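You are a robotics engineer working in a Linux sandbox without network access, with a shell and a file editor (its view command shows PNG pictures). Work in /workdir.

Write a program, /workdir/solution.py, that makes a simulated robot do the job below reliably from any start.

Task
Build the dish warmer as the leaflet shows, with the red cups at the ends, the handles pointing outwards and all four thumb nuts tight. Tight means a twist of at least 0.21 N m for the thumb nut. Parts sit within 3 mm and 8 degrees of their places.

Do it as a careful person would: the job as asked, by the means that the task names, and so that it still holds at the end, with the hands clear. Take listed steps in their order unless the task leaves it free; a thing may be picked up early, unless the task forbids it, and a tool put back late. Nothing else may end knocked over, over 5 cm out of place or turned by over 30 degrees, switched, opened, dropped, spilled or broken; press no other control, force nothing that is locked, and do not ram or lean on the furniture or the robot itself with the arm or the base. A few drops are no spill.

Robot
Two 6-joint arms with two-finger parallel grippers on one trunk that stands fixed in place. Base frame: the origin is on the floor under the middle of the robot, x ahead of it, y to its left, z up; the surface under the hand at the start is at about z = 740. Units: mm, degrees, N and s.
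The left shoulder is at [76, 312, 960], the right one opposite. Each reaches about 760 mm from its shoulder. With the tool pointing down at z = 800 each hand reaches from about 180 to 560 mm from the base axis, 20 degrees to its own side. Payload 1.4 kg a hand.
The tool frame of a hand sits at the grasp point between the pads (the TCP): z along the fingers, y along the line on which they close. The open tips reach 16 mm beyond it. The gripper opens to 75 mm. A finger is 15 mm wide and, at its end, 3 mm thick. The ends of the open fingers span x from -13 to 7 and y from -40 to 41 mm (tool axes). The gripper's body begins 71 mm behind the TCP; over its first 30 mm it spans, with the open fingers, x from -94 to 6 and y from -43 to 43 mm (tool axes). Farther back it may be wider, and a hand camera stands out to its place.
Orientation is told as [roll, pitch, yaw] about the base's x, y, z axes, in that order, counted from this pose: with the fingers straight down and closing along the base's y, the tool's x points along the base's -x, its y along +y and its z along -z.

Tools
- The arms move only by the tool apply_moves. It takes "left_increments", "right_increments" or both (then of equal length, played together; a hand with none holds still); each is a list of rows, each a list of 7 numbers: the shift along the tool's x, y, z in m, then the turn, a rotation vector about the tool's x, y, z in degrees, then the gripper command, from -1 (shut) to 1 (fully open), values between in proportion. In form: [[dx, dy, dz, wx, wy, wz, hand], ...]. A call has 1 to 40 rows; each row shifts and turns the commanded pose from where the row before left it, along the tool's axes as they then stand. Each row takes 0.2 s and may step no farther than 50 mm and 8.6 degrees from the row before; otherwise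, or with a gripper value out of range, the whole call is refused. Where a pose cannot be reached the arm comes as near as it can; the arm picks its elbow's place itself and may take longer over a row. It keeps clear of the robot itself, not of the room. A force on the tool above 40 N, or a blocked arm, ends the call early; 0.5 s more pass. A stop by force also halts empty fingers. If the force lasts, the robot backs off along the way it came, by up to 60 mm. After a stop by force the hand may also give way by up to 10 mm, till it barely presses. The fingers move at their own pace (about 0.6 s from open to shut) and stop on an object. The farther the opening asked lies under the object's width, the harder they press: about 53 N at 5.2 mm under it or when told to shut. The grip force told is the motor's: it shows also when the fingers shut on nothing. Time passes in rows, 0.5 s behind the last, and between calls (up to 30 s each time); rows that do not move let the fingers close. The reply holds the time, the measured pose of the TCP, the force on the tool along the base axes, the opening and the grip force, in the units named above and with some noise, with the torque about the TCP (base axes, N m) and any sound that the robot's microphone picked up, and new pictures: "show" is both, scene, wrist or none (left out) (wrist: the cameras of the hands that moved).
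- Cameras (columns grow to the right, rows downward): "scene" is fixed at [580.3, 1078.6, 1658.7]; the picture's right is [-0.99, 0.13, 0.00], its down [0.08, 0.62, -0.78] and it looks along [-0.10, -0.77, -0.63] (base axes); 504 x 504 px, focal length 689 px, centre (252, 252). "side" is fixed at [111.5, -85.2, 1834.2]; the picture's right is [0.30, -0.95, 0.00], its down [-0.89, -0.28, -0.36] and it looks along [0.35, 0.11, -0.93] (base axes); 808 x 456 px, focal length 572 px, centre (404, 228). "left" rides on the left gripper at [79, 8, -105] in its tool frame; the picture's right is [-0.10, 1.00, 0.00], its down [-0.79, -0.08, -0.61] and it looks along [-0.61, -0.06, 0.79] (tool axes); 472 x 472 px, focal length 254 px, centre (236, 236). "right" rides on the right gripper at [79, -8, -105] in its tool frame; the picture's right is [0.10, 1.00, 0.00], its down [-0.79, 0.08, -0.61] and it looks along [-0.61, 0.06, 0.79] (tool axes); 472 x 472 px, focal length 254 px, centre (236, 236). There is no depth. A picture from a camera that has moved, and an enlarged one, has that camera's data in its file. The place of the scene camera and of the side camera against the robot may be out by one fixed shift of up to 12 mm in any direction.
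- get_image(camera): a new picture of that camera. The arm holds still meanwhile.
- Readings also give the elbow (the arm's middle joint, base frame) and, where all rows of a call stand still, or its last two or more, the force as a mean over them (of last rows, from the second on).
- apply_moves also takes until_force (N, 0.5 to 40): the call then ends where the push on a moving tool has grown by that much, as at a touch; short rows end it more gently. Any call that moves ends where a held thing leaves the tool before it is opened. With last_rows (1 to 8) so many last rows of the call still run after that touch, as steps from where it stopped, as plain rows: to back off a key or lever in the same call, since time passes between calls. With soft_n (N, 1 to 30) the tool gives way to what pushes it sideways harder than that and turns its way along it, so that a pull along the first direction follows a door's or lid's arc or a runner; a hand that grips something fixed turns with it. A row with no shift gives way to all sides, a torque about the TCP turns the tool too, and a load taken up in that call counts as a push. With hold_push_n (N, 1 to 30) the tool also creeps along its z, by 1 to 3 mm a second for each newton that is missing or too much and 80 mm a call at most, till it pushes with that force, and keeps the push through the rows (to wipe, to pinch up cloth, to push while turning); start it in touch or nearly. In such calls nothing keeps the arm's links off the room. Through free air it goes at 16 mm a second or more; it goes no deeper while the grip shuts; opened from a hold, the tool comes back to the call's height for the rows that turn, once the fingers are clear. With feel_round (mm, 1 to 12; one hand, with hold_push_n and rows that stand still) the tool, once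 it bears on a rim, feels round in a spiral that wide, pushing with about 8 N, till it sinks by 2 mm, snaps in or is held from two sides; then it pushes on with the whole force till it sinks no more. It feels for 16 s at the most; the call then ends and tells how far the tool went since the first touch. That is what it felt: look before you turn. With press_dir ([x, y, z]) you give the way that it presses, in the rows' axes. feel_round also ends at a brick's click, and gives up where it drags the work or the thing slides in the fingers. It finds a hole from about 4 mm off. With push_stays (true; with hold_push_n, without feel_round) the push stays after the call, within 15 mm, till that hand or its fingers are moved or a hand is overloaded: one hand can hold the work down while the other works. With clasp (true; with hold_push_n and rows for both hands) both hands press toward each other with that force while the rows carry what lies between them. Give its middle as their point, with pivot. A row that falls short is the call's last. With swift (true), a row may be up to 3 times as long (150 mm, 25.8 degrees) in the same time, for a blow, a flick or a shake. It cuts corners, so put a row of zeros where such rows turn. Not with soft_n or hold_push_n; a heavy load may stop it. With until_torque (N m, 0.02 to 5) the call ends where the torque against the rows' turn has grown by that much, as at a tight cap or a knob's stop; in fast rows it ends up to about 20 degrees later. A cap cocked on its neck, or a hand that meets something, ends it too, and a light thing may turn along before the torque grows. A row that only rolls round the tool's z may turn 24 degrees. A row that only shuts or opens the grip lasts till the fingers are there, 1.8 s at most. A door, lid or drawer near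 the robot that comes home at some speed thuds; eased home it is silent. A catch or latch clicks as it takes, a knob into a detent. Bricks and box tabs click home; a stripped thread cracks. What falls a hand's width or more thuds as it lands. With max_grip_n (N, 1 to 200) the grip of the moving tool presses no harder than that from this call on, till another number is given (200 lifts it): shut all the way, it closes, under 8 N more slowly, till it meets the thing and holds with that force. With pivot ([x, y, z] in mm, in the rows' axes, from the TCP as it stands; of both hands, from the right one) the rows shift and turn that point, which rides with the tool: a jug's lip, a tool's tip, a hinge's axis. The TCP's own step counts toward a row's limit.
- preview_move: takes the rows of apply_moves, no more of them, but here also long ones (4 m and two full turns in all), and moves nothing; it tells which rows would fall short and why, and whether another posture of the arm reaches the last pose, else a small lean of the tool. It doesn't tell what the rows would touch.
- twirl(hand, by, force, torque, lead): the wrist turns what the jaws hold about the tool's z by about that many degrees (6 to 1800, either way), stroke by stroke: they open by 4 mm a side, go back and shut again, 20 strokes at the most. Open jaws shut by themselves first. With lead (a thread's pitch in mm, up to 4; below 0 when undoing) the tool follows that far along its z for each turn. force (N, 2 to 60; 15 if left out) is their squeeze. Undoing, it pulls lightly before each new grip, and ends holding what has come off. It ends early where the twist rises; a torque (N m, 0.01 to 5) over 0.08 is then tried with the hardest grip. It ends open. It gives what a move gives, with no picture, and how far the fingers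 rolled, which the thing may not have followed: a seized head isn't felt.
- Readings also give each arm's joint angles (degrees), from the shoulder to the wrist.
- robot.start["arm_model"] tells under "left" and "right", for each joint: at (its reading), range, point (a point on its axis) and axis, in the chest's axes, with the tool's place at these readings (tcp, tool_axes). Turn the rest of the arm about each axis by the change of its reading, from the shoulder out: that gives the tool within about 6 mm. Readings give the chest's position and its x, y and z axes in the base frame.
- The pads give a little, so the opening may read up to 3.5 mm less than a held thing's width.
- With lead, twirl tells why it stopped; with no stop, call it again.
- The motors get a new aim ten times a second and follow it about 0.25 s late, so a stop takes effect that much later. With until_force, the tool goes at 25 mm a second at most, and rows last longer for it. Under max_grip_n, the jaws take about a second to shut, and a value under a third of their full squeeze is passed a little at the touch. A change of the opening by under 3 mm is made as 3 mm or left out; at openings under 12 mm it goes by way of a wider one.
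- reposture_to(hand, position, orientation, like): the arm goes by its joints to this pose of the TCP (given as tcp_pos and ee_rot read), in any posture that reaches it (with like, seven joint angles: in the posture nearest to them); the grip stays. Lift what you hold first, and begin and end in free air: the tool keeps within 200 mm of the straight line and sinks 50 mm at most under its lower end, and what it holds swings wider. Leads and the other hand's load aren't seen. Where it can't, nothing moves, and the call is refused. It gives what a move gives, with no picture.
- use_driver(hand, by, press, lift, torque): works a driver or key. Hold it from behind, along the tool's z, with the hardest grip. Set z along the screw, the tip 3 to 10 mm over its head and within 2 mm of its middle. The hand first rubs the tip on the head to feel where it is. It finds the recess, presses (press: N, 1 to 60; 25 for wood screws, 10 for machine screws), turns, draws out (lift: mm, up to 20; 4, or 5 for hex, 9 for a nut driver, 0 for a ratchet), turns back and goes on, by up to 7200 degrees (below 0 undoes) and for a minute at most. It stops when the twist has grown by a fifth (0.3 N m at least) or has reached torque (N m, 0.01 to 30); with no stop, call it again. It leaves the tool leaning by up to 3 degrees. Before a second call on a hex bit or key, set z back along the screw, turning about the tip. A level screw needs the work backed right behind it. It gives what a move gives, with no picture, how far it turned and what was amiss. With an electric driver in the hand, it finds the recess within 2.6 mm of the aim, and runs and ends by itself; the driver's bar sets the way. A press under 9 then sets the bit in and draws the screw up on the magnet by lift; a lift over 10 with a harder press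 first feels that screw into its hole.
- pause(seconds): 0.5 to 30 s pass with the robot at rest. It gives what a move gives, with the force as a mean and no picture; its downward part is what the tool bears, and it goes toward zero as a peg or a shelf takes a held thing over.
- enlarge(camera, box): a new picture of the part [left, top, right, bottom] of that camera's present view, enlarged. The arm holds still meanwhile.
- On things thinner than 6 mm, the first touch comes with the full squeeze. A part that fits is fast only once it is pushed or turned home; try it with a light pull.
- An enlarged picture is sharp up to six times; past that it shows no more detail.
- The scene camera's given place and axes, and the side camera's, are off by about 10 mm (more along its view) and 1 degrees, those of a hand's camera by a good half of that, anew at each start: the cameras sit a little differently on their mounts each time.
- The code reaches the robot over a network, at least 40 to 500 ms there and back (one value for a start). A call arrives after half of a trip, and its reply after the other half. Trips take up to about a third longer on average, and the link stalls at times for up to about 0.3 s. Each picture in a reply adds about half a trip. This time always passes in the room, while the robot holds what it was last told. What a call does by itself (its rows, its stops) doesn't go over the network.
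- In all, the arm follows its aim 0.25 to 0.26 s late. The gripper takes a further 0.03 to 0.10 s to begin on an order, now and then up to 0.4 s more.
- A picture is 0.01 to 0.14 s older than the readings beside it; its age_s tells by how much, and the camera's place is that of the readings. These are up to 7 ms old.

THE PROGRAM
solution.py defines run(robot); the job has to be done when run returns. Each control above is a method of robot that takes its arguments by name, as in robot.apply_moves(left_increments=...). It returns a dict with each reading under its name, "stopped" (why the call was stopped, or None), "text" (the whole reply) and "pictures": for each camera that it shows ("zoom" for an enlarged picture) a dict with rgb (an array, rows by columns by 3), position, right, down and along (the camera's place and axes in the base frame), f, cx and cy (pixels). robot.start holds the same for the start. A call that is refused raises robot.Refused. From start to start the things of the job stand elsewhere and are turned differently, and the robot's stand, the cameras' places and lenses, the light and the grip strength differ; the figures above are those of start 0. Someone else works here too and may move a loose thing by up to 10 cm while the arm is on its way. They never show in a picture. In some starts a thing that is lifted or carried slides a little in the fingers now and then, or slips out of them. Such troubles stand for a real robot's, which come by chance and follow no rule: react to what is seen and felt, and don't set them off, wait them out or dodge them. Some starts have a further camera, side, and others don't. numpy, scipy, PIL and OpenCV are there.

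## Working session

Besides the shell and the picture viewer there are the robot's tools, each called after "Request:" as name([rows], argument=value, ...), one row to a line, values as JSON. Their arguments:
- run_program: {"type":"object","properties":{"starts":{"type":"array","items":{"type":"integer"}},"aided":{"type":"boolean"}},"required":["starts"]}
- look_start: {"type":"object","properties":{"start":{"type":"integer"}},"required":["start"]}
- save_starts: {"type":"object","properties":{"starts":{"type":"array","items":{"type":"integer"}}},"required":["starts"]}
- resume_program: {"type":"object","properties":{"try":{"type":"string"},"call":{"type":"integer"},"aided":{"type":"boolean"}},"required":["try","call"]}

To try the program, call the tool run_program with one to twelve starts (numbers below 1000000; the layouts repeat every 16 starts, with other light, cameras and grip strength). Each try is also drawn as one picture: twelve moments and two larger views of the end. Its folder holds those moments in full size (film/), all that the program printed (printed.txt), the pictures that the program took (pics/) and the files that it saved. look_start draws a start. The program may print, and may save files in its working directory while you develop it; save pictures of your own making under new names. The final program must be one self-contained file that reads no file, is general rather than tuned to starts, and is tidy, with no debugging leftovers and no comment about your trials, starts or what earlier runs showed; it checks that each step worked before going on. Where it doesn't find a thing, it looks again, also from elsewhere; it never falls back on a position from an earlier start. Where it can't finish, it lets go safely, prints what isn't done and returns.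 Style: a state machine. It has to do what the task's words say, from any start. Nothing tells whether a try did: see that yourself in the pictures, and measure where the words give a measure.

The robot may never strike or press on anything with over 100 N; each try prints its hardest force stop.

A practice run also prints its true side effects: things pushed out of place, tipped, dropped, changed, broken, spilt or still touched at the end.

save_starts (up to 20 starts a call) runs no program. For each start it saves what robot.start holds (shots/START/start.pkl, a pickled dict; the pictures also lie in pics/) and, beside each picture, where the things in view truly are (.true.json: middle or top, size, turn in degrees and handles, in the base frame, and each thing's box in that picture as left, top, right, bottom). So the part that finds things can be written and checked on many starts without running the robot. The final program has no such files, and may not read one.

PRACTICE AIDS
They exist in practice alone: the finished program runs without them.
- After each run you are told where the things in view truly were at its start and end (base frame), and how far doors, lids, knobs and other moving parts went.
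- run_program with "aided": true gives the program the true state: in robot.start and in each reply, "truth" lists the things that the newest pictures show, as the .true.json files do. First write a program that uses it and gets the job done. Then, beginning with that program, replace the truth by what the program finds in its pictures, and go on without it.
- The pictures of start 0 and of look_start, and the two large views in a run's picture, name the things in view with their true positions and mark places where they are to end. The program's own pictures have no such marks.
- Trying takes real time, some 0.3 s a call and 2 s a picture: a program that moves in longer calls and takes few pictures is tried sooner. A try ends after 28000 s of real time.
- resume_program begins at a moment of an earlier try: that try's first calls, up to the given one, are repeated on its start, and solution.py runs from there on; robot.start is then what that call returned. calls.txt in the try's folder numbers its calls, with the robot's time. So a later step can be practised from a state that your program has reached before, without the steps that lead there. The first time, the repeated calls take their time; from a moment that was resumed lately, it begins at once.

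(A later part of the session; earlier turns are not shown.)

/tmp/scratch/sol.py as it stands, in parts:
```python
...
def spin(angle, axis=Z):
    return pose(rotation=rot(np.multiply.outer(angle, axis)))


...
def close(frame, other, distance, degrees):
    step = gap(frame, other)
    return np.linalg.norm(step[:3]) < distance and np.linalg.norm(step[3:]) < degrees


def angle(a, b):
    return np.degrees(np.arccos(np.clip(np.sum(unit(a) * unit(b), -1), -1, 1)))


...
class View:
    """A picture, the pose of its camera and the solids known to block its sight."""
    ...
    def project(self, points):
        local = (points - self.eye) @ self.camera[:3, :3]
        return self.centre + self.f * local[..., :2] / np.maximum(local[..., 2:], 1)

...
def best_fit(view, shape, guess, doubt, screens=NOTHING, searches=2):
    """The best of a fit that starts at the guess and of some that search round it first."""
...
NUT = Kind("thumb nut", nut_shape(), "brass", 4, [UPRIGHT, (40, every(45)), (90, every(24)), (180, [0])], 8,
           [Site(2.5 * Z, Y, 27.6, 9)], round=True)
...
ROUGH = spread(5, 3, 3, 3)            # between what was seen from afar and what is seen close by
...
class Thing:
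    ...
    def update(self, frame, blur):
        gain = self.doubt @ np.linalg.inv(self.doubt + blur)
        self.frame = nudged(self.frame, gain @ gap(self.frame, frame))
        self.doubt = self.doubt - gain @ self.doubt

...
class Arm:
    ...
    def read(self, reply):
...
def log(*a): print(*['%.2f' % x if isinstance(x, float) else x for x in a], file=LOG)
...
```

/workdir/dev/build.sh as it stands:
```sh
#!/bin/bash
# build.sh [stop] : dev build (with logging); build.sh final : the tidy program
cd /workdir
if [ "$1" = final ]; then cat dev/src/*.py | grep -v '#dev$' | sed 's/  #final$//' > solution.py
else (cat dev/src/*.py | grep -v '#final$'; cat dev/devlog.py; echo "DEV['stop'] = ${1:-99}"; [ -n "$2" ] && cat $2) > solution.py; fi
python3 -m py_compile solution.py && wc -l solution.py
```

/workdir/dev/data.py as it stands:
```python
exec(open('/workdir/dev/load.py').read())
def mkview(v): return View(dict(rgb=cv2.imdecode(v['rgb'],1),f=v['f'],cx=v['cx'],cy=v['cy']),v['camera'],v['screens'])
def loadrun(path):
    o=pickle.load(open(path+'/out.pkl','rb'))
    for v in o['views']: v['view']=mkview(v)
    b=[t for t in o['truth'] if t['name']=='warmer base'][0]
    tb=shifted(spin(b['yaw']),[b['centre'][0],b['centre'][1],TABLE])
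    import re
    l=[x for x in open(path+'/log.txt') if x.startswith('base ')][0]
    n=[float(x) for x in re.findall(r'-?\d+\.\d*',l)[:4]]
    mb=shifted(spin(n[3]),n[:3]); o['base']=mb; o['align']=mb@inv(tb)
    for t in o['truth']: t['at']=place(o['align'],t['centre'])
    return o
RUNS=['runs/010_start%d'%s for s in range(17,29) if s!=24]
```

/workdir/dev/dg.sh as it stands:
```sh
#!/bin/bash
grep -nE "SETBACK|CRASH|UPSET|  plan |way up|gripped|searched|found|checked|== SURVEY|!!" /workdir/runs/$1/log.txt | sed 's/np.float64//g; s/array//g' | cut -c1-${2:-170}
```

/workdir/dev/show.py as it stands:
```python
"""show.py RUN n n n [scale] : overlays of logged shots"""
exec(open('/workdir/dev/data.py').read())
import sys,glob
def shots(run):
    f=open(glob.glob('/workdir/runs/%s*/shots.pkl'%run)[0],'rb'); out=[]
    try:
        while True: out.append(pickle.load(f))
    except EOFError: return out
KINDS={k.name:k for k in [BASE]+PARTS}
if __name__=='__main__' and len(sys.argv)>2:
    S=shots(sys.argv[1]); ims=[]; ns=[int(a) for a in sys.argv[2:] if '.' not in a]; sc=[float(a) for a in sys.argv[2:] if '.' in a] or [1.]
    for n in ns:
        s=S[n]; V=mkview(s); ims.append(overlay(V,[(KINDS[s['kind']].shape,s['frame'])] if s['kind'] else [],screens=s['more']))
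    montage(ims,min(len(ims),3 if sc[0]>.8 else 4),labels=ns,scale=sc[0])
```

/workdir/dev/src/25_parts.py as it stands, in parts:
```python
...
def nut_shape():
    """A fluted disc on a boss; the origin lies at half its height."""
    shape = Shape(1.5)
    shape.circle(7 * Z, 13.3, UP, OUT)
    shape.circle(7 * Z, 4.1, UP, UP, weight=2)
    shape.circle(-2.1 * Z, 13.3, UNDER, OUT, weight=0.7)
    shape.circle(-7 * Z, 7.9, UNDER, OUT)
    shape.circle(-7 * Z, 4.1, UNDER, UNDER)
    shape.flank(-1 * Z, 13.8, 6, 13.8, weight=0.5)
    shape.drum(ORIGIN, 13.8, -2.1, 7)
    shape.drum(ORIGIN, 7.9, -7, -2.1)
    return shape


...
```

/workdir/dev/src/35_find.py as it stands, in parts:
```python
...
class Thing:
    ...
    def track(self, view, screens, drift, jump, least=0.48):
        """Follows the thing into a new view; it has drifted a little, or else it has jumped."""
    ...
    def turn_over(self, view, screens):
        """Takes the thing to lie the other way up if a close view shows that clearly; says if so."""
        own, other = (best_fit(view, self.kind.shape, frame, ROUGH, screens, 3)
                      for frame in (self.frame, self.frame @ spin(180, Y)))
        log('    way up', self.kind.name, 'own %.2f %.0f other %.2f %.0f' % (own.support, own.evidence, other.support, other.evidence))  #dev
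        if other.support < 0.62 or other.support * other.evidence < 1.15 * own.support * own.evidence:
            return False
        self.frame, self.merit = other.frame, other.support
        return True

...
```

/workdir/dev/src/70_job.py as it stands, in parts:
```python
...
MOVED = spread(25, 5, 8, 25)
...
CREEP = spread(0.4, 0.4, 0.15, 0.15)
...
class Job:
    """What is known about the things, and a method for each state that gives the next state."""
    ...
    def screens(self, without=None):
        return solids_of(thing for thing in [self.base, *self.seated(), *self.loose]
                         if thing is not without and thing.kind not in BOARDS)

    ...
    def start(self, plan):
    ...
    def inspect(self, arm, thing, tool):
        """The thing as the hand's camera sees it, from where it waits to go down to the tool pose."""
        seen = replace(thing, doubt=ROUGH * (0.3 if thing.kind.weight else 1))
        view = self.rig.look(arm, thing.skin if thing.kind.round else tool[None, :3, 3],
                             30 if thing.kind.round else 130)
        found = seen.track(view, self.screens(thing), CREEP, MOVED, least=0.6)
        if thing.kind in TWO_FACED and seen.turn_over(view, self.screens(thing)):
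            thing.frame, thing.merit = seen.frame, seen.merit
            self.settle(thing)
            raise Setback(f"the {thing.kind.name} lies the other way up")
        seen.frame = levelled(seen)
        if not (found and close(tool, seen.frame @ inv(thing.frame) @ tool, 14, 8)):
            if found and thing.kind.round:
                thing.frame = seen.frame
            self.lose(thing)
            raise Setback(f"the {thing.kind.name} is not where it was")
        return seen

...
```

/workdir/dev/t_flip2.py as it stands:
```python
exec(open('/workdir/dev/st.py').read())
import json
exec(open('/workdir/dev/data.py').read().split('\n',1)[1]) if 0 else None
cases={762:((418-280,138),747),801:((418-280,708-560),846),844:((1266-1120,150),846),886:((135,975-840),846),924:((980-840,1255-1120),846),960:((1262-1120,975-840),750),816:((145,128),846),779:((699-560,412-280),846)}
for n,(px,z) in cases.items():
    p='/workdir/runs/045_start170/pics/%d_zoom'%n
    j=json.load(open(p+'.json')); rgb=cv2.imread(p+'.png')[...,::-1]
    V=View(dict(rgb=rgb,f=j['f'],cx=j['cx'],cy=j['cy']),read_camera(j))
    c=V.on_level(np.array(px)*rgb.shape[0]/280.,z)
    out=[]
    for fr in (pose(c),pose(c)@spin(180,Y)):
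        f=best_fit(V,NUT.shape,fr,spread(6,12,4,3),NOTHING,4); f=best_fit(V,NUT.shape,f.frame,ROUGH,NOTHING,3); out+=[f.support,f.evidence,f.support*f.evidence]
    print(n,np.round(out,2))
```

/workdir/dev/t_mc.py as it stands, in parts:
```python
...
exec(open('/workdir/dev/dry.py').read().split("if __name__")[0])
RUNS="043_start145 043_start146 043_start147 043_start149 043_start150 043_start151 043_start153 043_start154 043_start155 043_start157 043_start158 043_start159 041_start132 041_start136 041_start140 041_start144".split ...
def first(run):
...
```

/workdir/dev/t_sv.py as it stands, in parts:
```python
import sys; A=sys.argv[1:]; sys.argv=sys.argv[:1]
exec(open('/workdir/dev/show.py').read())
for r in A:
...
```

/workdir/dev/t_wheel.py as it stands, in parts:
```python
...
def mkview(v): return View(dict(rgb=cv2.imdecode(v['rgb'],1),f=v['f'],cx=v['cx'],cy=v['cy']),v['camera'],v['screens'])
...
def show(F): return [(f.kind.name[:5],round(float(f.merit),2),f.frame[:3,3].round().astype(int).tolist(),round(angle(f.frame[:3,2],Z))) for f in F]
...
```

View /tmp/v.png

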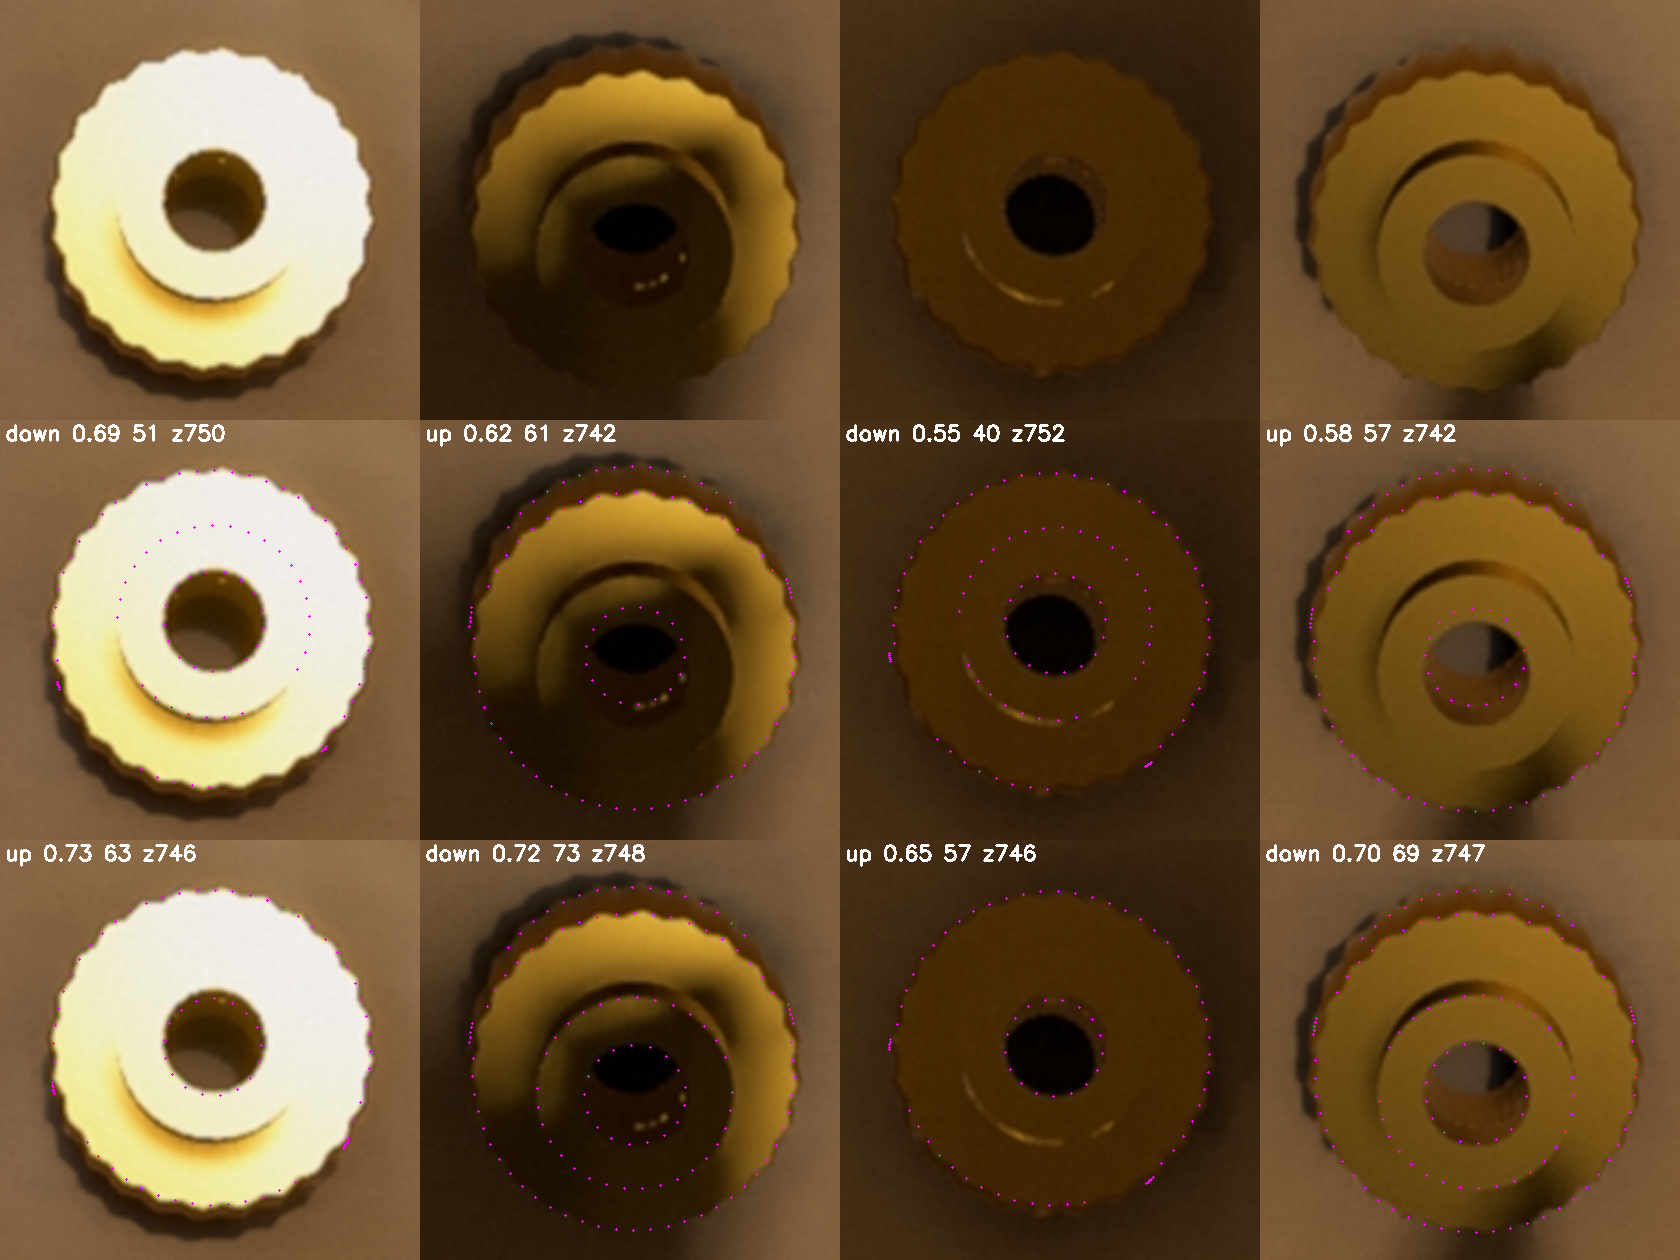

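```bash
cd /workdir; sed -i 's/    shape.circle(-7 \* Z, 4.1, UNDER, UNDER)$/    shape.circle(-7 * Z, 4.1, UNDER, UNDER, weight=2)/' dev/src/25_parts.py; cat > dev/t_way.py <<'EOF'
exec(open('/workdir/dev/st.py').read())
import re,json
def shots(run):
    f=open('/workdir/runs/%s/shots.pkl'%run,'rb'); out=[]
    try:
        while True: out.append(pickle.load(f))
    except EOFError: return out
def mk(s): return View(dict(rgb=cv2.imdecode(s['rgb'],1),f=s['f'],cx=s['cx'],cy=s['cy']),s['camera'],s['screens'])
def test(V,frame,more):
    a,b=(best_fit(V,NUT.shape,f,ROUGH,more,3) for f in (frame,frame@spin(180,Y)))
    return a,b
for run in ('046_start154','047_start154','048_start154','049_start154','050_start154'):
    S=shots(run); L=open('/workdir/runs/%s/log.txt'%run).read().split('\n')
    for i,l in enumerate(L):
        if 'way up thumb' in l:
            n=int(L[i-1].split('#')[1]); s=S[n]; V=mk(s); a,b=test(V,s['frame'],s['more'])
            print(run[:3],n,'tilt %3.0f view %3.0f'%(angle(s['frame'][:3,2],Z),angle(s['frame'][:3,2],V.eye-s['frame'][:3,3])),'own %.2f %3.0f other %.2f %3.0f ratio %.2f'%(a.support,a.evidence,b.support,b.evidence,b.support*b.evidence/a.support/a.evidence),flush=True)
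EOF
python3 dev/t_way.py; python3 dev/t_flip2.py
```

```text
046 0 tilt   1 view  65 own 0.91 114 other 0.52  67 ratio 0.34
046 7 tilt   1 view  50 own 0.83 102 other 0.50  66 ratio 0.39
046 29 tilt  11 view  63 own 0.83 104 other 0.44  59 ratio 0.30
046 36 tilt  37 view  19 own 0.76  78 other 0.55  58 ratio 0.54
046 74 tilt  90 view 105 own 0.82 105 other 0.49  62 ratio 0.36
046 81 tilt  90 view  26 own 0.75  80 other 0.46  52 ratio 0.40
046 103 tilt  93 view  95 own 0.90  26 other 0.54  20 ratio 0.46
046 107 tilt  40 view  50 own 0.20  25 other 0.17  22 ratio 0.73
046 112 tilt  90 view  73 own 0.78  99 other 0.42  54 ratio 0.29
046 115 tilt  90 view  30 own 0.77  83 other 0.47  61 ratio 0.45
047 0 tilt   1 view  65 own 0.90 114 other 0.52  67 ratio 0.34
047 7 tilt   1 view  50 own 0.83 103 other 0.50  66 ratio 0.39
047 35 tilt  11 view  63 own 0.83 104 other 0.44  59 ratio 0.30
047 38 tilt  90 view 153 own 0.61  77 other 0.64  68 ratio 0.92
047 39 tilt  35 view  12 own 0.77  69 other 0.60  53 ratio 0.60
047 60 tilt  90 view  82 own 0.82  51 other 0.65  41 ratio 0.63
047 83 tilt  90 view  81 own 0.83  63 other 0.71  44 ratio 0.60
048 0 tilt   1 view  66 own 0.91 114 other 0.52  67 ratio 0.33
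048 7 tilt   1 view  50 own 0.83 102 other 0.50  66 ratio 0.40
048 33 tilt  11 view  63 own 0.83 104 other 0.45  59 ratio 0.31
048 36 tilt  90 view 156 own 0.56  70 other 0.57  60 ratio 0.87
048 53 tilt  37 view  13 own 0.80  72 other 0.62  54 ratio 0.58
048 77 tilt  90 view  81 own 0.81  86 other 0.44  28 ratio 0.18
048 103 tilt  90 view  81 own 0.78  57 other 0.38  34 ratio 0.29
049 0 tilt   1 view  66 own 0.91 114 other 0.51  66 ratio 0.32
049 3 tilt  90 view 131 own 0.76 102 other 0.50  61 ratio 0.39
049 10 tilt   0 view  47 own 0.81  98 other 0.50  65 ratio 0.40
049 34 tilt  11 view  63 own 0.83 104 other 0.44  59 ratio 0.30
049 37 tilt  89 view 136 own 0.56  74 other 0.54  66 ratio 0.86
049 42 tilt  39 view  21 own 0.77  79 other 0.54  55 ratio 0.49
050 0 tilt  90 view  82 own 0.80  50 other 0.64  39 ratio 0.62
050 22 tilt 179 view 173 own 0.74  70 other 0.73  63 ratio 0.89
050 23 tilt   1 view  16 own 0.62  61 other 0.70  83 ratio 1.55
050 24 tilt 180 view 173 own 0.60  53 other 0.66  56 ratio 1.17
050 25 tilt   1 view  16 own 0.58  57 other 0.72  82 ratio 1.77
050 26 tilt 179 view 173 own 0.75  66 other 0.75  66 ratio 1.00
050 27 tilt   4 view  19 own 0.47  48 other 0.54  65 ratio 1.54
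050 33 tilt 180 view 173 own 0.78  74 other 0.77  65 ratio 0.87
762 [  0.68  70.54  47.73   0.81 102.01  82.18]
801 [  0.62  74.13  45.75   0.79 102.04  80.88]
844 [  0.57  71.12  40.53   0.79 105.57  83.3 ]
886 [ 0.63 66.52 42.02  0.73 91.4  66.32]
924 [ 0.85 70.89 60.06  0.68 64.44 44.12]
960 [ 0.77 65.87 50.73  0.48 58.32 27.82]
816 [ 0.6  64.9  39.11  0.75 97.88 73.8 ]
779 [ 0.63 66.89 42.02  0.7  89.16 62.85]
```

```bash
cd /workdir; python3 - <<'EOF'
p='dev/src/35_find.py'; s=open(p).read()
s=s.replace("if other.support < 0.62 or other.support * other.evidence < 1.15 * own.support","if other.support < 0.52 or other.support * other.evidence < 1.3 * own.support",1)
open(p,'w').write(s)
p='dev/src/70_job.py'; s=open(p).read()
s=s.replace("found = seen.track(view, self.screens(thing), CREEP, MOVED, least=0.6)\n","found = seen.track(view, self.screens(thing), CREEP, MOVED, least=0.52 if thing.toppled else 0.6)\n",1)
open(p,'w').write(s)
EOF
grep -n "== CHOOSE" runs/050_start154/log.txt | head -4; ls runs/050_start154/state*; dev/build.sh 99
```

```text
1:== CHOOSE call 756 t 0 cpu 0.80
36:== CHOOSE call 775 t 1581.10 cpu 4.00
102:== CHOOSE call 852 t 1756.60 cpu 7.43
111:== CHOOSE call 860 t 1786.10 cpu 21.31
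runs/050_start154/state0756.pkl
runs/050_start154/state0765.pkl
runs/050_start154/state0775.pkl
runs/050_start154/state0852.pkl
runs/050_start154/state0860.pkl
runs/050_start154/state0868.pkl
runs/050_start154/state0876.pkl
runs/050_start154/state0884.pkl
runs/050_start154/state0892.pkl
runs/050_start154/state0900.pkl
runs/050_start154/state0908.pkl
runs/050_start154/state0910.pkl
runs/050_start154/state0919.pkl
2542 solution.py
```

```bash
cd /workdir; echo /workdir/runs/050_start154/state0852.pkl > dev/resume.txt
```

```text
(no output)
```

Request:
resume_program(try="050_start154", call=852)

```text
start 154: the program ran to its end; ended at 2016 s after 109 calls; force stops 0; side effects: none; picture: runs/051_start154/film.png
truly, at the start (base frame, mm): warmer base middle [497.0, 0.0, 792.0], turned -91.0 degrees; top grid middle [651.0, -14.0, 746.0], turned -94.0 degrees; candle cup middle [348.0, 285.0, 750.0], turned 8.0 degrees; tea light middle [536.0, 440.0, 756.0], turned -90.0 degrees; candle cup middle [458.0, 408.0, 758.0], turned 91.0 degrees; tea light middle [563.0, 373.0, 756.0], turned -84.0 degrees; candle cup middle [420.0, 212.0, 755.0], turned 172.0 degrees; tea light middle [536.0, 300.0, 756.0], turned -90.0 degrees; candle cup middle [464.0, 300.0, 758.0], turned -90.0 degrees; tea light middle [536.0, 230.0, 756.0], turned -90.0 degrees; china pillar middle [611.0, 416.0, 775.0], turned 119.0 degrees; china pillar middle [661.0, 365.0, 749.0], turned 88.0 degrees; china pillar middle [614.0, 301.0, 775.0], turned 84.0 degrees; china pillar middle [669.0, 227.0, 749.0], turned -84.0 degrees; wooden handle middle [542.0, -234.0, 756.0], turned 87.0 degrees; wooden handle middle [558.0, -328.0, 756.0], turned -90.0 degrees
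truly, at the end (base frame, mm): warmer base middle [356.0, 0.0, 792.0], turned -90.0 degrees; top grid middle [356.0, 0.0, 815.0], turned -90.0 degrees; candle cup middle [367.0, -90.0, 764.0], turned 67.0 degrees; tea light middle [369.0, -30.0, 774.0], turned -4.0 degrees; candle cup middle [369.0, 30.0, 764.0], turned 42.0 degrees; tea light middle [367.0, -90.0, 774.0], turned -161.0 degrees; candle cup middle [369.0, -30.0, 764.0], turned 17.0 degrees; tea light middle [368.0, 91.0, 774.0], turned -109.0 degrees; candle cup middle [369.0, 91.0, 764.0], turned 56.0 degrees; tea light middle [370.0, 30.0, 774.0], turned -127.0 degrees; china pillar middle [312.0, 145.0, 781.0], turned -5.0 degrees; china pillar middle [311.0, -144.0, 781.0], turned 105.0 degrees; china pillar middle [403.0, 144.0, 781.0], turned 136.0 degrees; china pillar middle [399.0, -145.0, 781.0], turned -52.0 degrees; wooden handle middle [358.0, 165.0, 829.0], turned 89.0 degrees; wooden handle middle [355.0, -165.0, 829.0], turned -90.0 degrees
The dish warmer is built, and its four nuts are tight.
```

```bash
cd /workdir; dev/dg.sh 051_start154 200 | head -40; cp -r dev/src /tmp/src_step2
(cat dev/upset.py; echo "UPSETS = {0: 180, 1: 90, 2: 'drop', 3: 'drop', 4: 180, 5: 90, 6: 'drop', 8: 'drop', 9: 'drop', 10: 'drop', 14: 'drop'}") > /tmp/extra.py; dev/build.sh 15 /tmp/extra.py
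```

```text
2:  plan thumb nut right 0.70 relay [ 275. -394.  747.] lean 37/53 put [480.  18. 761.]
6:    way up thumb nut own 0.75 69 other 0.74 63
9:    gripped [26.2] 27.60
19:  plan thumb nut left 0.32 direct [480.  29. 754.] lean 45/45 put [ 307. -141.  859.]
24:    way up thumb nut own 0.76 82 other 0.48 58
27:    gripped [26.2] 27.60
62:  checked thumb nut True [-0.44 -0.25  9.32 -0.08  0.55  0.  ]
2591 solution.py
```

```bash
cd /workdir; cat > /tmp/extra.py <<'EOF'
UPSETS = {}
_init = Job.__init__
def init(self, robot):
    _init(self, robot)
    import os
    n = len([f for f in os.listdir('/tmp/variants')]); open('/tmp/variants/%d' % os.getpid(), 'w').close()
    UPSETS.update([{0: 180, 1: 90, 4: 90, 8: 'drop', 9: 'drop', 14: 'drop'}, {0: 'drop', 1: 180, 4: 180, 5: 'drop', 10: 'drop'}][n % 2]); log('UPSETS', UPSETS)
Job.__init__ = init
EOF
mkdir -p /tmp/variants; chmod 777 /tmp/variants; rm -f /tmp/variants/*; cat dev/upset.py /tmp/extra.py > /tmp/extra2.py; dev/build.sh 16 /tmp/extra2.py; python3 - <<'EOF'
import pickle
for s in (1,2):
    st=pickle.load(open('/workdir/shots/%d/start.pkl'%s,'rb')); print(st['left_tcp_pos'])
EOF
```

```text
2598 solution.py
[270.1, 455.5, 996.4]
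[269.9, 450.2, 993.8]
```

```bash
cd /workdir; rm -rf /tmp/variants; cat > /tmp/extra.py <<'EOF'
UPSETS = {}
_init = Job.__init__
def init(self, robot):
    _init(self, robot)
    n = int(robot.start['left_tcp_pos'][1] > 453)
    UPSETS.update([{0: 180, 1: 90, 4: 90, 8: 'drop', 9: 'drop', 14: 'drop'}, {0: 'drop', 1: 180, 4: 180, 5: 'drop', 10: 'drop'}][n]); log('UPSETS', UPSETS)
Job.__init__ = init
EOF
cat dev/upset.py /tmp/extra.py > /tmp/extra2.py; dev/build.sh 16 /tmp/extra2.py
```

```text
2597 solution.py
```

Request:
run_program(starts=[1,2])

```text
start 1: the program ran to its end; ended at 1602 s after 739 calls; force stops 0; side effects: none; picture: runs/052_start1/film.png
truly, at the start (base frame, mm): warmer base middle [498.0, -50.0, 792.0], turned -90.0 degrees; top grid middle [637.0, -71.0, 746.0], turned -91.0 degrees; candle cup middle [365.0, 329.0, 750.0], turned -114.0 degrees; tea light middle [536.0, 390.0, 756.0], turned -90.0 degrees; candle cup middle [447.0, 405.0, 758.0], turned -127.0 degrees; tea light middle [532.0, 333.0, 756.0], turned -167.0 degrees; candle cup middle [387.0, 163.0, 750.0], turned 140.0 degrees; tea light middle [536.0, 250.0, 756.0], turned -90.0 degrees; candle cup middle [446.0, 253.0, 758.0], turned -149.0 degrees; tea light middle [536.0, 180.0, 756.0], turned -90.0 degrees; china pillar middle [627.0, 435.0, 767.0], turned -24.0 degrees; china pillar middle [667.0, 356.0, 749.0], turned 97.0 degrees; china pillar middle [642.0, 143.0, 767.0], turned -110.0 degrees; china pillar middle [606.0, 214.0, 775.0], turned 4.0 degrees; wooden handle middle [558.0, -285.0, 756.0], turned -90.0 degrees; wooden handle middle [626.0, -447.0, 756.0], turned 92.0 degrees
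truly, at the end (base frame, mm): warmer base middle [347.0, -39.0, 792.0], turned -90.0 degrees; top grid middle [347.0, -39.0, 815.0], turned -90.0 degrees; candle cup middle [359.0, -129.0, 764.0], turned -91.0 degrees; tea light middle [358.0, -8.0, 774.0], turned 56.0 degrees; candle cup middle [360.0, -68.0, 764.0], turned 71.0 degrees; tea light middle [360.0, -68.0, 774.0], turned 134.0 degrees; candle cup middle [358.0, -8.0, 764.0], turned -67.0 degrees; tea light middle [359.0, 52.0, 774.0], turned 79.0 degrees; candle cup middle [359.0, 51.0, 764.0], turned 110.0 degrees; tea light middle [360.0, -129.0, 774.0], turned -129.0 degrees; china pillar middle [301.0, 106.0, 781.0], turned 89.0 degrees; china pillar middle [304.0, -184.0, 781.0], turned 162.0 degrees; china pillar middle [393.0, -183.0, 781.0], turned -159.0 degrees; china pillar middle [391.0, 107.0, 781.0], turned 62.0 degrees; wooden handle middle [349.0, -204.0, 828.0], turned -90.0 degrees; wooden handle middle [347.0, 127.0, 827.0], turned 90.0 degrees
Not done: thumb nut, thumb nut, thumb nut, thumb nut

start 2: the program ran to its end; ended at 1525 s after 799 calls; force stops 0; side effects: none; picture: runs/052_start2/film.png
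truly, at the start (base frame, mm): warmer base middle [498.0, -50.0, 792.0], turned -90.0 degrees; top grid middle [660.0, -39.0, 746.0], turned -90.0 degrees; candle cup middle [464.0, 320.0, 758.0], turned -90.0 degrees; tea light middle [536.0, 390.0, 756.0], turned -90.0 degrees; candle cup middle [457.0, 403.0, 758.0], turned 139.0 degrees; tea light middle [536.0, 320.0, 756.0], turned -90.0 degrees; candle cup middle [403.0, 162.0, 750.0], turned 108.0 degrees; tea light middle [536.0, 250.0, 756.0], turned -90.0 degrees; candle cup middle [401.0, 239.0, 750.0], turned 177.0 degrees; tea light middle [541.0, 156.0, 756.0], turned 37.0 degrees; china pillar middle [592.0, 418.0, 775.0], turned 82.0 degrees; china pillar middle [580.0, 338.0, 775.0], turned 17.0 degrees; china pillar middle [596.0, 164.0, 775.0], turned -63.0 degrees; china pillar middle [600.0, 214.0, 775.0], turned 24.0 degrees; wooden handle middle [558.0, -285.0, 756.0], turned -90.0 degrees; wooden handle middle [617.0, -428.0, 756.0], turned -157.0 degrees
truly, at the end (base frame, mm): warmer base middle [357.0, -43.0, 792.0], turned -93.0 degrees; top grid middle [660.0, -39.0, 746.0], turned -90.0 degrees; candle cup middle [342.0, 351.0, 750.0], turned -46.0 degrees; tea light middle [536.0, 390.0, 756.0], turned -90.0 degrees; candle cup middle [370.0, -14.0, 764.0], turned -14.0 degrees; tea light middle [536.0, 320.0, 756.0], turned -90.0 degrees; candle cup middle [368.0, -73.0, 764.0], turned -62.0 degrees; tea light middle [536.0, 250.0, 756.0], turned -90.0 degrees; candle cup middle [374.0, 46.0, 764.0], turned 17.0 degrees; tea light middle [541.0, 156.0, 756.0], turned 37.0 degrees; china pillar middle [592.0, 418.0, 775.0], turned 82.0 degrees; china pillar middle [580.0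, 338.0, 775.0], turned 17.0 degrees; china pillar middle [596.0, 164.0, 775.0], turned -63.0 degrees; china pillar middle [600.0, 214.0, 775.0], turned 24.0 degrees; wooden handle middle [558.0, -285.0, 756.0], turned -90.0 degrees; wooden handle middle [617.0, -428.0, 756.0], turned -157.0 degrees
Not done: red cup, tea light, tea light, tea light, tea light, snuffer, pillar, pillar, pillar, pillar, grid, handle, handle, thumb nut, thumb nut, thumb nut, thumb nut
```

```bash
cd /workdir; dev/dg.sh 052_start1 150 | grep -v "found\|gripped" | head -120
```

```text
1:UPSETS {0: 'drop', 1: 180, 4: 180, 5: 'drop', 10: 'drop'}
45:== SURVEY call 47 t 98.50 cpu 9.76
116:  plan red cup left 0.01 direct [458. 252. 758.] lean 0/0 put [364.  50. 778.]
117:UPSET 0 red cup drop
121:    way up red cup own 0.73 125 other 0.79 85
129:SETBACK dropped on purpose
136:  searched red cup [((0.69), ([452., 270., 755.]), 1)]
139:  searched red cup [((0.7), ([451., 273., 753.]), 0)]
141:  plan red cup left 0.02 direct [451. 273. 758.] lean 0/0 put [364.  50. 778.]
145:    way up red cup own 0.83 138 other 0.86 88
173:  checked red cup True [-0.35  0.14 -0.02 -0.8   0.08  0.  ]
176:  plan blue cup left 0.02 direct [459. 406. 758.] lean 0/0 put [364. -10. 778.]
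177:UPSET 1 blue cup 180
178:UPSET scores [ 0.34  0.2   0.21  0.22 10.91  0.22]
179:  plan blue cup left 0.12 relay [459. 406. 758.] lean 53/37 put [285. 399. 773.]
182:    way up blue cup own 0.76 143 other 0.74 92
193:  plan blue cup left 0.08 relay [287. 391. 763.] lean 33/30 put [308. 240. 767.]
196:    way up blue cup own 0.69 83 other 0.48 90
207:UPSET laid [301.98 239.99 760.25] [ 0.51 -0.   -0.86]
208:SETBACK upset on purpose
215:  searched blue cup []
218:  searched blue cup []
221:  searched blue cup []
224:  searched blue cup []
225:== SURVEY call 199 t 425.90 cpu 58.53
271:  plan blue cup left 0.06 direct [392. 165. 750.] lean 0/0 put [364. -10. 778.]
275:    way up blue cup own 0.82 137 other 0.84 87
304:  checked blue cup True [ 0.23  0.23 -0.57 -0.64  0.76  0.  ]
307:  plan blue cup left 0.18 direct [303. 240. 750.] lean 8/8 put [364. -70. 778.]
311:    way up blue cup own 0.43 64 other 0.82 70
312:SETBACK the blue cup lies the other way up
316:  plan blue cup left 3.04 relay [306. 240. 738.] lean 38/53 put [480. -57. 771.]
320:    way up blue cup own 0.84 56 other 0.44 59
333:  plan blue cup right 0.17 direct [480. -73. 763.] lean 52/37 put [371. -73. 776.]
338:    way up blue cup own 0.86 151 other 0.91 100
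371:  checked blue cup True [ 0.71 -0.33 -0.34  0.72 -0.17 -0.  ]
374:  plan red cup left 0.05 direct [372. 331. 750.] lean 23/23 put [ 361. -128.  778.]
379:    way up red cup own 0.74 136 other 0.76 92
412:  checked red cup True [-1.28  0.31  0.47 -0.09 -0.4   0.  ]
415:  plan tea light left 0.15 direct [549. 249. 756.] lean 0/0 put [367.  48. 793.]
416:UPSET 4 tea light 180
417:UPSET scores [0.19 0.19 0.21 0.21 0.23 0.25]
418:  plan tea light left 0.13 relay [549. 249. 756.] lean 52/37 put [360. 320. 768.]
432:  plan tea light left 0.06 relay [363. 330. 759.] lean 30/32 put [318. 385. 766.]
447:UPSET laid [313.   390.55 756.38] [-0.   -0.5  -0.87]
448:SETBACK upset on purpose
455:  searched tea light [((0.68), ([315., 386., 746.]), 2)]
458:  searched tea light [((0.79), ([313., 385., 745.]), 2)]
460:  plan tea light left 0.15 direct [313. 385. 748.] lean 0/0 put [367.  48. 793.]
503:  checked tea light True [-0.07  0.47  0.31 -0.72 -0.11  0.  ]
506:  plan tea light left 0.15 direct [545. 333. 756.] lean 0/0 put [365. -10. 793.]
507:UPSET 5 tea light drop
517:SETBACK dropped on purpose
524:  searched tea light [((0.66), ([551., 352., 753.]), 1)]
527:  searched tea light [((0.7), ([551., 352., 754.]), 1)]
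529:  plan tea light left 0.16 direct [549. 390. 756.] lean 0/0 put [365. -10. 793.]
566:  checked tea light True [-0.61  0.4   0.54  0.69 -0.07  0.  ]
569:  plan tea light left 0.17 direct [551. 352. 756.] lean 0/0 put [362. -71. 793.]
606:  checked tea light True [ 0.27 -0.06 -0.5   0.66 -0.71  0.  ]
609:  plan tea light left 0.26 direct [548. 178. 756.] lean 22/23 put [ 366. -128.  792.]
657:  checked tea light True [ 0.72  0.46  0.39 -0.4  -0.52  0.  ]
660:  plan snuffer right 0.06 direct [ 510. -362.  760.] lean 0/0 put [308. -43. 776.]
694:  checked snuffer True [-0.47  0.84  1.15  0.37  0.4   0.  ]
697:  plan pillar left 0.08 direct [619. 212. 776.] lean 30/30 put [390. 101. 799.]
749:  checked pillar True [ 1.13  1.1  -1.67  0.32 -0.49 -0.  ]
752:  plan pillar left 0.12 direct [637. 433. 768.] lean 30/30 put [311. 108. 799.]
753:UPSET 10 pillar drop
764:SETBACK dropped on purpose
771:  searched pillar [((0.68), ([564., 502., 753.]), 89)]
774:  searched pillar [((0.76), ([564., 502., 753.]), 90)]
776:  plan pillar left 0.12 direct [564. 502. 750.] lean 38/52 put [311. 112. 796.]
814:  checked pillar True [-0.37  0.1   0.78 -0.35  0.58  0.  ]
817:  plan pillar left 0.20 direct [651. 140. 768.] lean 37/37 put [ 390. -180.  799.]
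879:  checked pillar True [-0.73  1.26  1.33 -0.87 -0.4  -0.  ]
882:  plan pillar left 0.45 relay [674. 352. 750.] lean 45/45 put [482. -97. 781.]
899:  plan pillar right 0.02 direct [ 481. -105.  768.] lean 7/8 put [ 310. -187.  798.]
939:  checked pillar True [ 0.23  0.02  0.98  0.24 -0.05 -0.  ]
1056:  checked grid True [ 1.04 -0.54 -1.81 -0.2  -1.29  0.23]
1059:  plan handle right 0.10 direct [ 567. -270.  753.] lean 15/15 put [ 353. -229.  845.]
1097:  checked handle True [ 1.44  0.33  1.88  8.63  0.12 -0.2 ]
1100:  plan handle right 0.23 direct [ 636. -474.  751.] lean 32/37 put [348. 148. 846.]
1136:  checked handle True [ 0.34  0.56  1.69 -9.26 -0.33  0.05]
```

```bash
cd /workdir; dev/dg.sh 052_start2 150 | grep -v "found\|gripped" | head -130
```

```text
1:UPSETS {0: 180, 1: 90, 4: 90, 8: 'drop', 9: 'drop', 14: 'drop'}
47:== SURVEY call 49 t 105.20 cpu 11.02
117:  plan red cup left 0.01 direct [444. 339. 758.] lean 0/0 put [367.  63. 778.]
118:UPSET 0 red cup 180
119:UPSET scores [0.25 0.16 0.2   inf 0.24 0.24]
120:  plan red cup left 0.11 relay [444. 339. 758.] lean 53/37 put [330. 369. 773.]
124:    way up red cup own 0.81 152 other 0.79 98
136:  plan red cup left 0.05 relay [329. 360. 763.] lean 33/30 put [315. 368. 767.]
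139:    way up red cup own 0.69 84 other 0.48 89
150:UPSET laid [314.84 360.54 760.34] [ 0.    0.51 -0.86]
151:SETBACK upset on purpose
158:  searched red cup [((0.53), ([318., 369., 744.]), 2)]
161:  searched red cup [((0.53), ([316., 365., 746.]), 2)]
164:  searched red cup []
167:  searched red cup [((0.52), ([316., 365., 745.]), 2)]
168:== SURVEY call 163 t 354.80 cpu 55.82
214:  plan red cup left 0.06 direct [383. 256. 750.] lean 0/0 put [367.  63. 778.]
218:    way up red cup own 0.81 139 other 0.84 89
246:  checked red cup True [ 0.15 -0.2   0.7   0.07 -0.21  0.  ]
249:  plan blue cup left 0.01 direct [433. 422. 758.] lean 0/0 put [365.   1. 778.]
250:UPSET 1 blue cup 90
251:  plan blue cup left 0.10 relay [433. 422. 758.] lean 53/37 put [321. 384. 773.]
254:    way up blue cup own 0.84 156 other 0.81 99
267:UPSET laid [316.33 398.55 763.18] [ 0.68 -0.73 -0.  ]
268:SETBACK upset on purpose
275:  searched blue cup [((0.63), ([272., 451., 745.]), 2)]
278:  searched blue cup [((0.7), ([273., 448., 747.]), 1)]
280:  plan blue cup left 0.02 direct [273. 448. 750.] lean 8/8 put [364.  -0. 778.]
284:    way up blue cup own 0.81 131 other 0.83 81
314:  checked blue cup True [-0.61 -0.19  0.51 -1.25  0.64  0.  ]
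317:  plan blue cup left 0.07 direct [386. 181. 750.] lean 0/0 put [364. -59. 778.]
321:    way up blue cup own 0.83 145 other 0.82 90
349:  checked blue cup True [ 0.5  -0.02 -0.37 -1.34  0.99 -0.  ]
352:SETBACK no red cup is in sight
360:  searched red cup []
363:  searched red cup []
366:  searched red cup []
369:  searched red cup []
370:== SURVEY call 310 t 647.00 cpu 72.99
412:SETBACK no red cup is in sight
419:  searched red cup []
422:  searched red cup []
425:  searched red cup []
428:  searched red cup []
429:== SURVEY call 372 t 761.40 cpu 82.96
471:SETBACK no red cup is in sight
478:  searched red cup []
481:  searched red cup []
484:  searched red cup []
487:  searched red cup []
488:== SURVEY call 434 t 875.80 cpu 88.54
530:SETBACK no red cup is in sight
537:  searched red cup []
540:  searched red cup []
543:  searched red cup []
546:  searched red cup []
547:== SURVEY call 496 t 987.30 cpu 96.74
589:SETBACK no red cup is in sight
596:  searched red cup []
599:  searched red cup []
602:  searched red cup []
605:  searched red cup []
606:== SURVEY call 559 t 1100.80 cpu 104.92
648:SETBACK no red cup is in sight
655:  searched red cup []
658:  searched red cup []
661:  searched red cup []
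664:  searched red cup []
665:== SURVEY call 621 t 1210.40 cpu 112.28
707:SETBACK no red cup is in sight
714:  searched red cup []
717:  searched red cup []
720:  searched red cup [((0.53), ([650., -95., 792.]), 18)]
723:  searched red cup [((0.53), ([650., -95., 792.]), 18)]
724:== SURVEY call 683 t 1324.60 cpu 121.15
766:SETBACK no red cup is in sight
773:  searched red cup []
776:  searched red cup []
779:  searched red cup []
782:  searched red cup [((0.54), ([359.,  32., 785.]), 2)]
783:== SURVEY call 745 t 1436.50 cpu 126.47
825:SETBACK no red cup is in sight
```

```bash
cd /workdir; sed -n 125,205p dev/src/35_find.py; sed -n 150,168p runs/052_start2/log.txt | cut -c1-200;  sed -n 455,505p runs/052_start1/log.txt | grep -E "track|checked" | cut -c1-200 | head
```

```text
def scan(view, kind, level=0.0):
    """Resting poses at which the colours and edges of a view suggest a thing, the best first."""
    shape, found = kind.shape, []
    size = np.ptp(shape.skin, axis=0).max()
    stride = 2 if size < 100 else 3 if size < 200 else 4
    mask = cv2.erode(view.coloured(kind.colour), np.ones((2, 2)))
    rows, columns = np.nonzero(cv2.dilate(mask, np.ones((stride ** 2 + 1,) * 2))[::stride, ::stride])
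    pixels = np.c_[columns, rows] * stride
    for rest in shifted(np.array(list(kind.resting())), level * Z):
        tops = lit_patches(shape, rest)[0]
        mark = tops.mean(0) if kind in BOARDS else min(tops, key=lambda p: np.hypot(p[0], p[1]))
        spots = view.on_level(pixels, mark[2] + (4 if size < 200 else 0)) - mark
        spots = spots[(spots[:, 0] > 130) & (spots[:, 0] < 790) & (abs(spots[:, 1]) < 680)]
        cells = (spots[:, :2] // max(70, size / 2)) @ [1, 1000]
        for steps in (spots[cells == key] for key in np.unique(cells)):
            middle = steps.mean(0)
            trace = Trace(view, shape, shifted(rest, middle), most=70 if size < 200 else 120)
            if trace.seen > 0.25 and len(trace.keep) > 10:
                score = trace.match(np.c_[steps - middle, 0 * steps], stride) * min(1, 0.5 + trace.seen)
                for _ in range(2):
                    best = score.argmax()
                    found.append((score[best], shifted(rest, steps[best])))
                    score[np.linalg.norm(steps - steps[best], axis=1) < 25] = -1
    chosen = []
    for score, frame in sorted(found, key=lambda item: -item[0])[:300]:
        near = [other for other in chosen if np.linalg.norm(frame[:3, 3] - other[:3, 3]) < 22]
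        if score > 0.12 and len(near) < 3 and all(
                np.linalg.norm(gap(frame, other)[3:]) > 20 for other in near):
            chosen.append(frame)
    return chosen[:8 + 2 * kind.count]


def suggestions(view, kind, level):
    """The things of a kind that one view seems to show at about this height over the table."""
    if (kind, level) not in view.suggestions:
        view.suggestions[kind, level] = things = []
        for frame in scan(view, kind, level):
            thing = Thing(kind, frame, spread(4, 4, kind.lean, 5))
            fitted = thing.sighted(view, NOTHING, 0)
            if fitted.support > 0.52 and fitted.seen > 0.3:
                thing.update(fitted.frame, blur_of(fitted, view.eye, SLACK))
                things.append(replace(thing, merit=fitted.merit))
    return [replace(thing) for thing in view.suggestions[kind, level]]


def compatible(things, known):
    """The things of the greatest merit that can all be there together, the surest first."""
    clash = lru_cache(maxsize=None)(Thing.overlaps)

    def admitted(order):
        found = []
        for thing in order:
            fellows = sum(other.kind is thing.kind for other in [*known, *found])
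            if fellows < thing.kind.count and not any(clash(thing, other) for other in found):
                found.append(thing)
        return found

    ranked, best = sorted(things, key=lambda thing: -thing.merit), []
    for thing in ranked:
        best = max(best, admitted([thing, *best, *ranked]),
                   key=lambda found: sum(one.merit - 0.5 for one in found))
    return sorted(best, key=lambda thing: -thing.merit)


def identify(views, kinds, known, levels=(0.0,)):
    """The things of these kinds that the views show besides the known ones."""
    candidates = [thing for case in itertools.product(views, kinds, levels) for thing in suggestions(*case)]
    weighed, screens = [], solids_of(thing for thing in known if thing.kind not in BOARDS)
    for thing in sorted(candidates, key=lambda thing: -thing.merit):
        twins = [other for other in weighed if other.kind is thing.kind and other.overlaps(thing)]
        printed = thing.kind.round and (LEAFLET @ thing.frame[:, 3]).max() < 20
        if len(twins) < 3 and not printed and not any(thing.overlaps(other) for other in known):
            thing.weigh(views, screens)
            weighed.append(thing)
    return compatible([thing for thing in weighed if thing.merit > 0.52], known)
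UPSET laid [314.84 360.54 760.34] [ 0.    0.51 -0.86]
SETBACK upset on purpose
== RECOVER call 150 t 328.30 cpu 54.26
    left 7 touch miss [ 0.35 -0.58 -0.74  0.42 -0.45 -0.44] lead [-0.48 -1.21 -1.42  1.28  0.75  0.61] F [0.0, -1.6, -3.6] w 63.60
== CHOOSE call 155 t 336.20 cpu 54.28
== SEARCH call 155 t 336.20 cpu 54.29
    left 9 free miss [ 6.05 -5.23  9.42 -1.63 -1.49 -0.39] lead [ 0.37 -0.56  0.98  0.7   1.36 -1.42] F [3.5, -1.9, 2.0] w 0.00
  likely [(np.float64(0.18), array([330., 351., 810.])), (np.float64(0.4), array([367.,  63., 764.])), (np.float64(0.4), array([367.,  63., 768.]))]
  searched red cup [(np.float64(0.53), array([318., 369., 744.]), 2)]
    left 20 free miss [ 8.03 -1.29 -2.12 -0.29 -1.6   0.09] lead [-0.23  0.67 -0.18  0.38 -0.78  0.86] F [-8.9, 1.3, -1.5] w 0.00
  likely [(np.float64(0.16), array([330., 351., 810.])), (np.float64(0.4), array([367.,  63., 764.])), (np.float64(0.4), array([367.,  63., 768.]))]
  searched red cup [(np.float64(0.53), array([316., 365., 746.]), 2)]
    left 6 free miss [ 1.42  0.13  1.18  0.17 -0.2   0.06] lead [-0.47 -0.5   0.94 -0.63 -0.97  1.09] F [2.5, -1.0, 3.9] w 0.00
  likely [(np.float64(0.14), array([330., 351., 810.])), (np.float64(0.4), array([367.,  63., 764.])), (np.float64(0.4), array([367.,  63., 768.]))]
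  searched red cup []
    left 13 free miss [-2.53  2.89 -1.57  0.42  1.21  0.22] lead [0.59 0.71 0.55 0.03 1.42 0.43] F [0.7, 1.0, 2.9] w 0.00
  likely [(np.float64(0.14), array([330., 351., 810.])), (np.float64(0.4), array([367.,  63., 764.])), (np.float64(0.4), array([367.,  63., 768.]))]
  searched red cup [(np.float64(0.52), array([316., 365., 745.]), 2)]
== SURVEY call 163 t 354.80 cpu 55.82
    track tea light sup 0.83 seen 1.00 ev 75 [ 2.68  2.42 -3.92 -2.06  2.52  0.01] #141
    track tea light sup 0.78 seen 0.78 ev 57 [-0.23  0.66  0.48 -0.34 -0.52  0.  ] #142
    track tea light sup 0.82 seen 0.78 ev 60 [ 0.23  0.03 -0.42  0.09 -0.42  0.01] #143
    track base sup 0.64 seen 0.72 ev 308 [-3.07  1.54 -1.38  0.04  0.13  0.2 ] #144
    track tea light sup 0.82 seen 0.78 ev 60 [ 0.01  0.14  0.23  0.06 -0.08 -0.01] #145
    track base sup 0.65 seen 0.26 ev 223 [ 0.78  0.37 -0.36  0.29 -0.34  0.32] #146
    track tea light sup 0.83 seen 0.58 ev 45 [ 0.77  0.38  1.91 -0.19 -0.28  0.01] #147
    track base sup 0.64 seen 0.20 ev 173 [-0.09  0.24 -0.69  0.04  0.08 -0.04] #148
    track tea light sup 0.84 seen 0.54 ev 43 [ 0.35  0.17  0.87 -0.14 -0.19  0.02] #149
    track base sup 0.66 seen 0.21 ev 181 [-0.53 -0.62 -0.34 -0.08  0.36 -0.35] #150
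```

```bash
cd /workdir; cat > /tmp/t.py <<'EOF'
import sys; sys.argv=sys.argv[:1]
exec(open('/workdir/dev/show.py').read())
import re
ims=[]
def tile(run,n):
    s=S[run][n]; V=mkview(s); c=V.project(s['frame'][None,:3,3])[0].astype(int); h=int(32*V.f/np.linalg.norm(V.eye-s['frame'][:3,3]))
    im=cv2.copyMakeBorder(V.rgb,200,200,200,200,0)[c[1]-h+200:c[1]+h+200,c[0]-h+200:c[0]+h+200]
    im=cv2.resize(im,(300,300),interpolation=cv2.INTER_CUBIC); cv2.putText(im,'%s #%d'%(run[4:],n),(5,20),0,.6,(255,0,255),2); return im
S={}
def insp(run):
    S[run]=shots(run); L=open('/workdir/runs/%s/log.txt'%run).read().split('\n'); out=[]
    for i,l in enumerate(L):
        if l.startswith('  plan tea light'):
            for m in L[i:i+12]:
                if 'track tea light' in m: out.append(int(m.split('#')[1])); break
    return out
for run in ('052_start1','043_start145','043_start146','043_start149','043_start151','041_start140'):
    for n in insp(run)[:8 if run[:3]=='052' else 3]: ims.append(tile(run,n))
ims=(ims+[ims[0]*0]*20)[:20]
cv2.imwrite('/tmp/v.png',np.vstack([np.hstack(ims[k:k+5]) for k in range(0,20,5)])[...,::-1])
EOF
python3 /tmp/t.py
```

```text
(no output)
```

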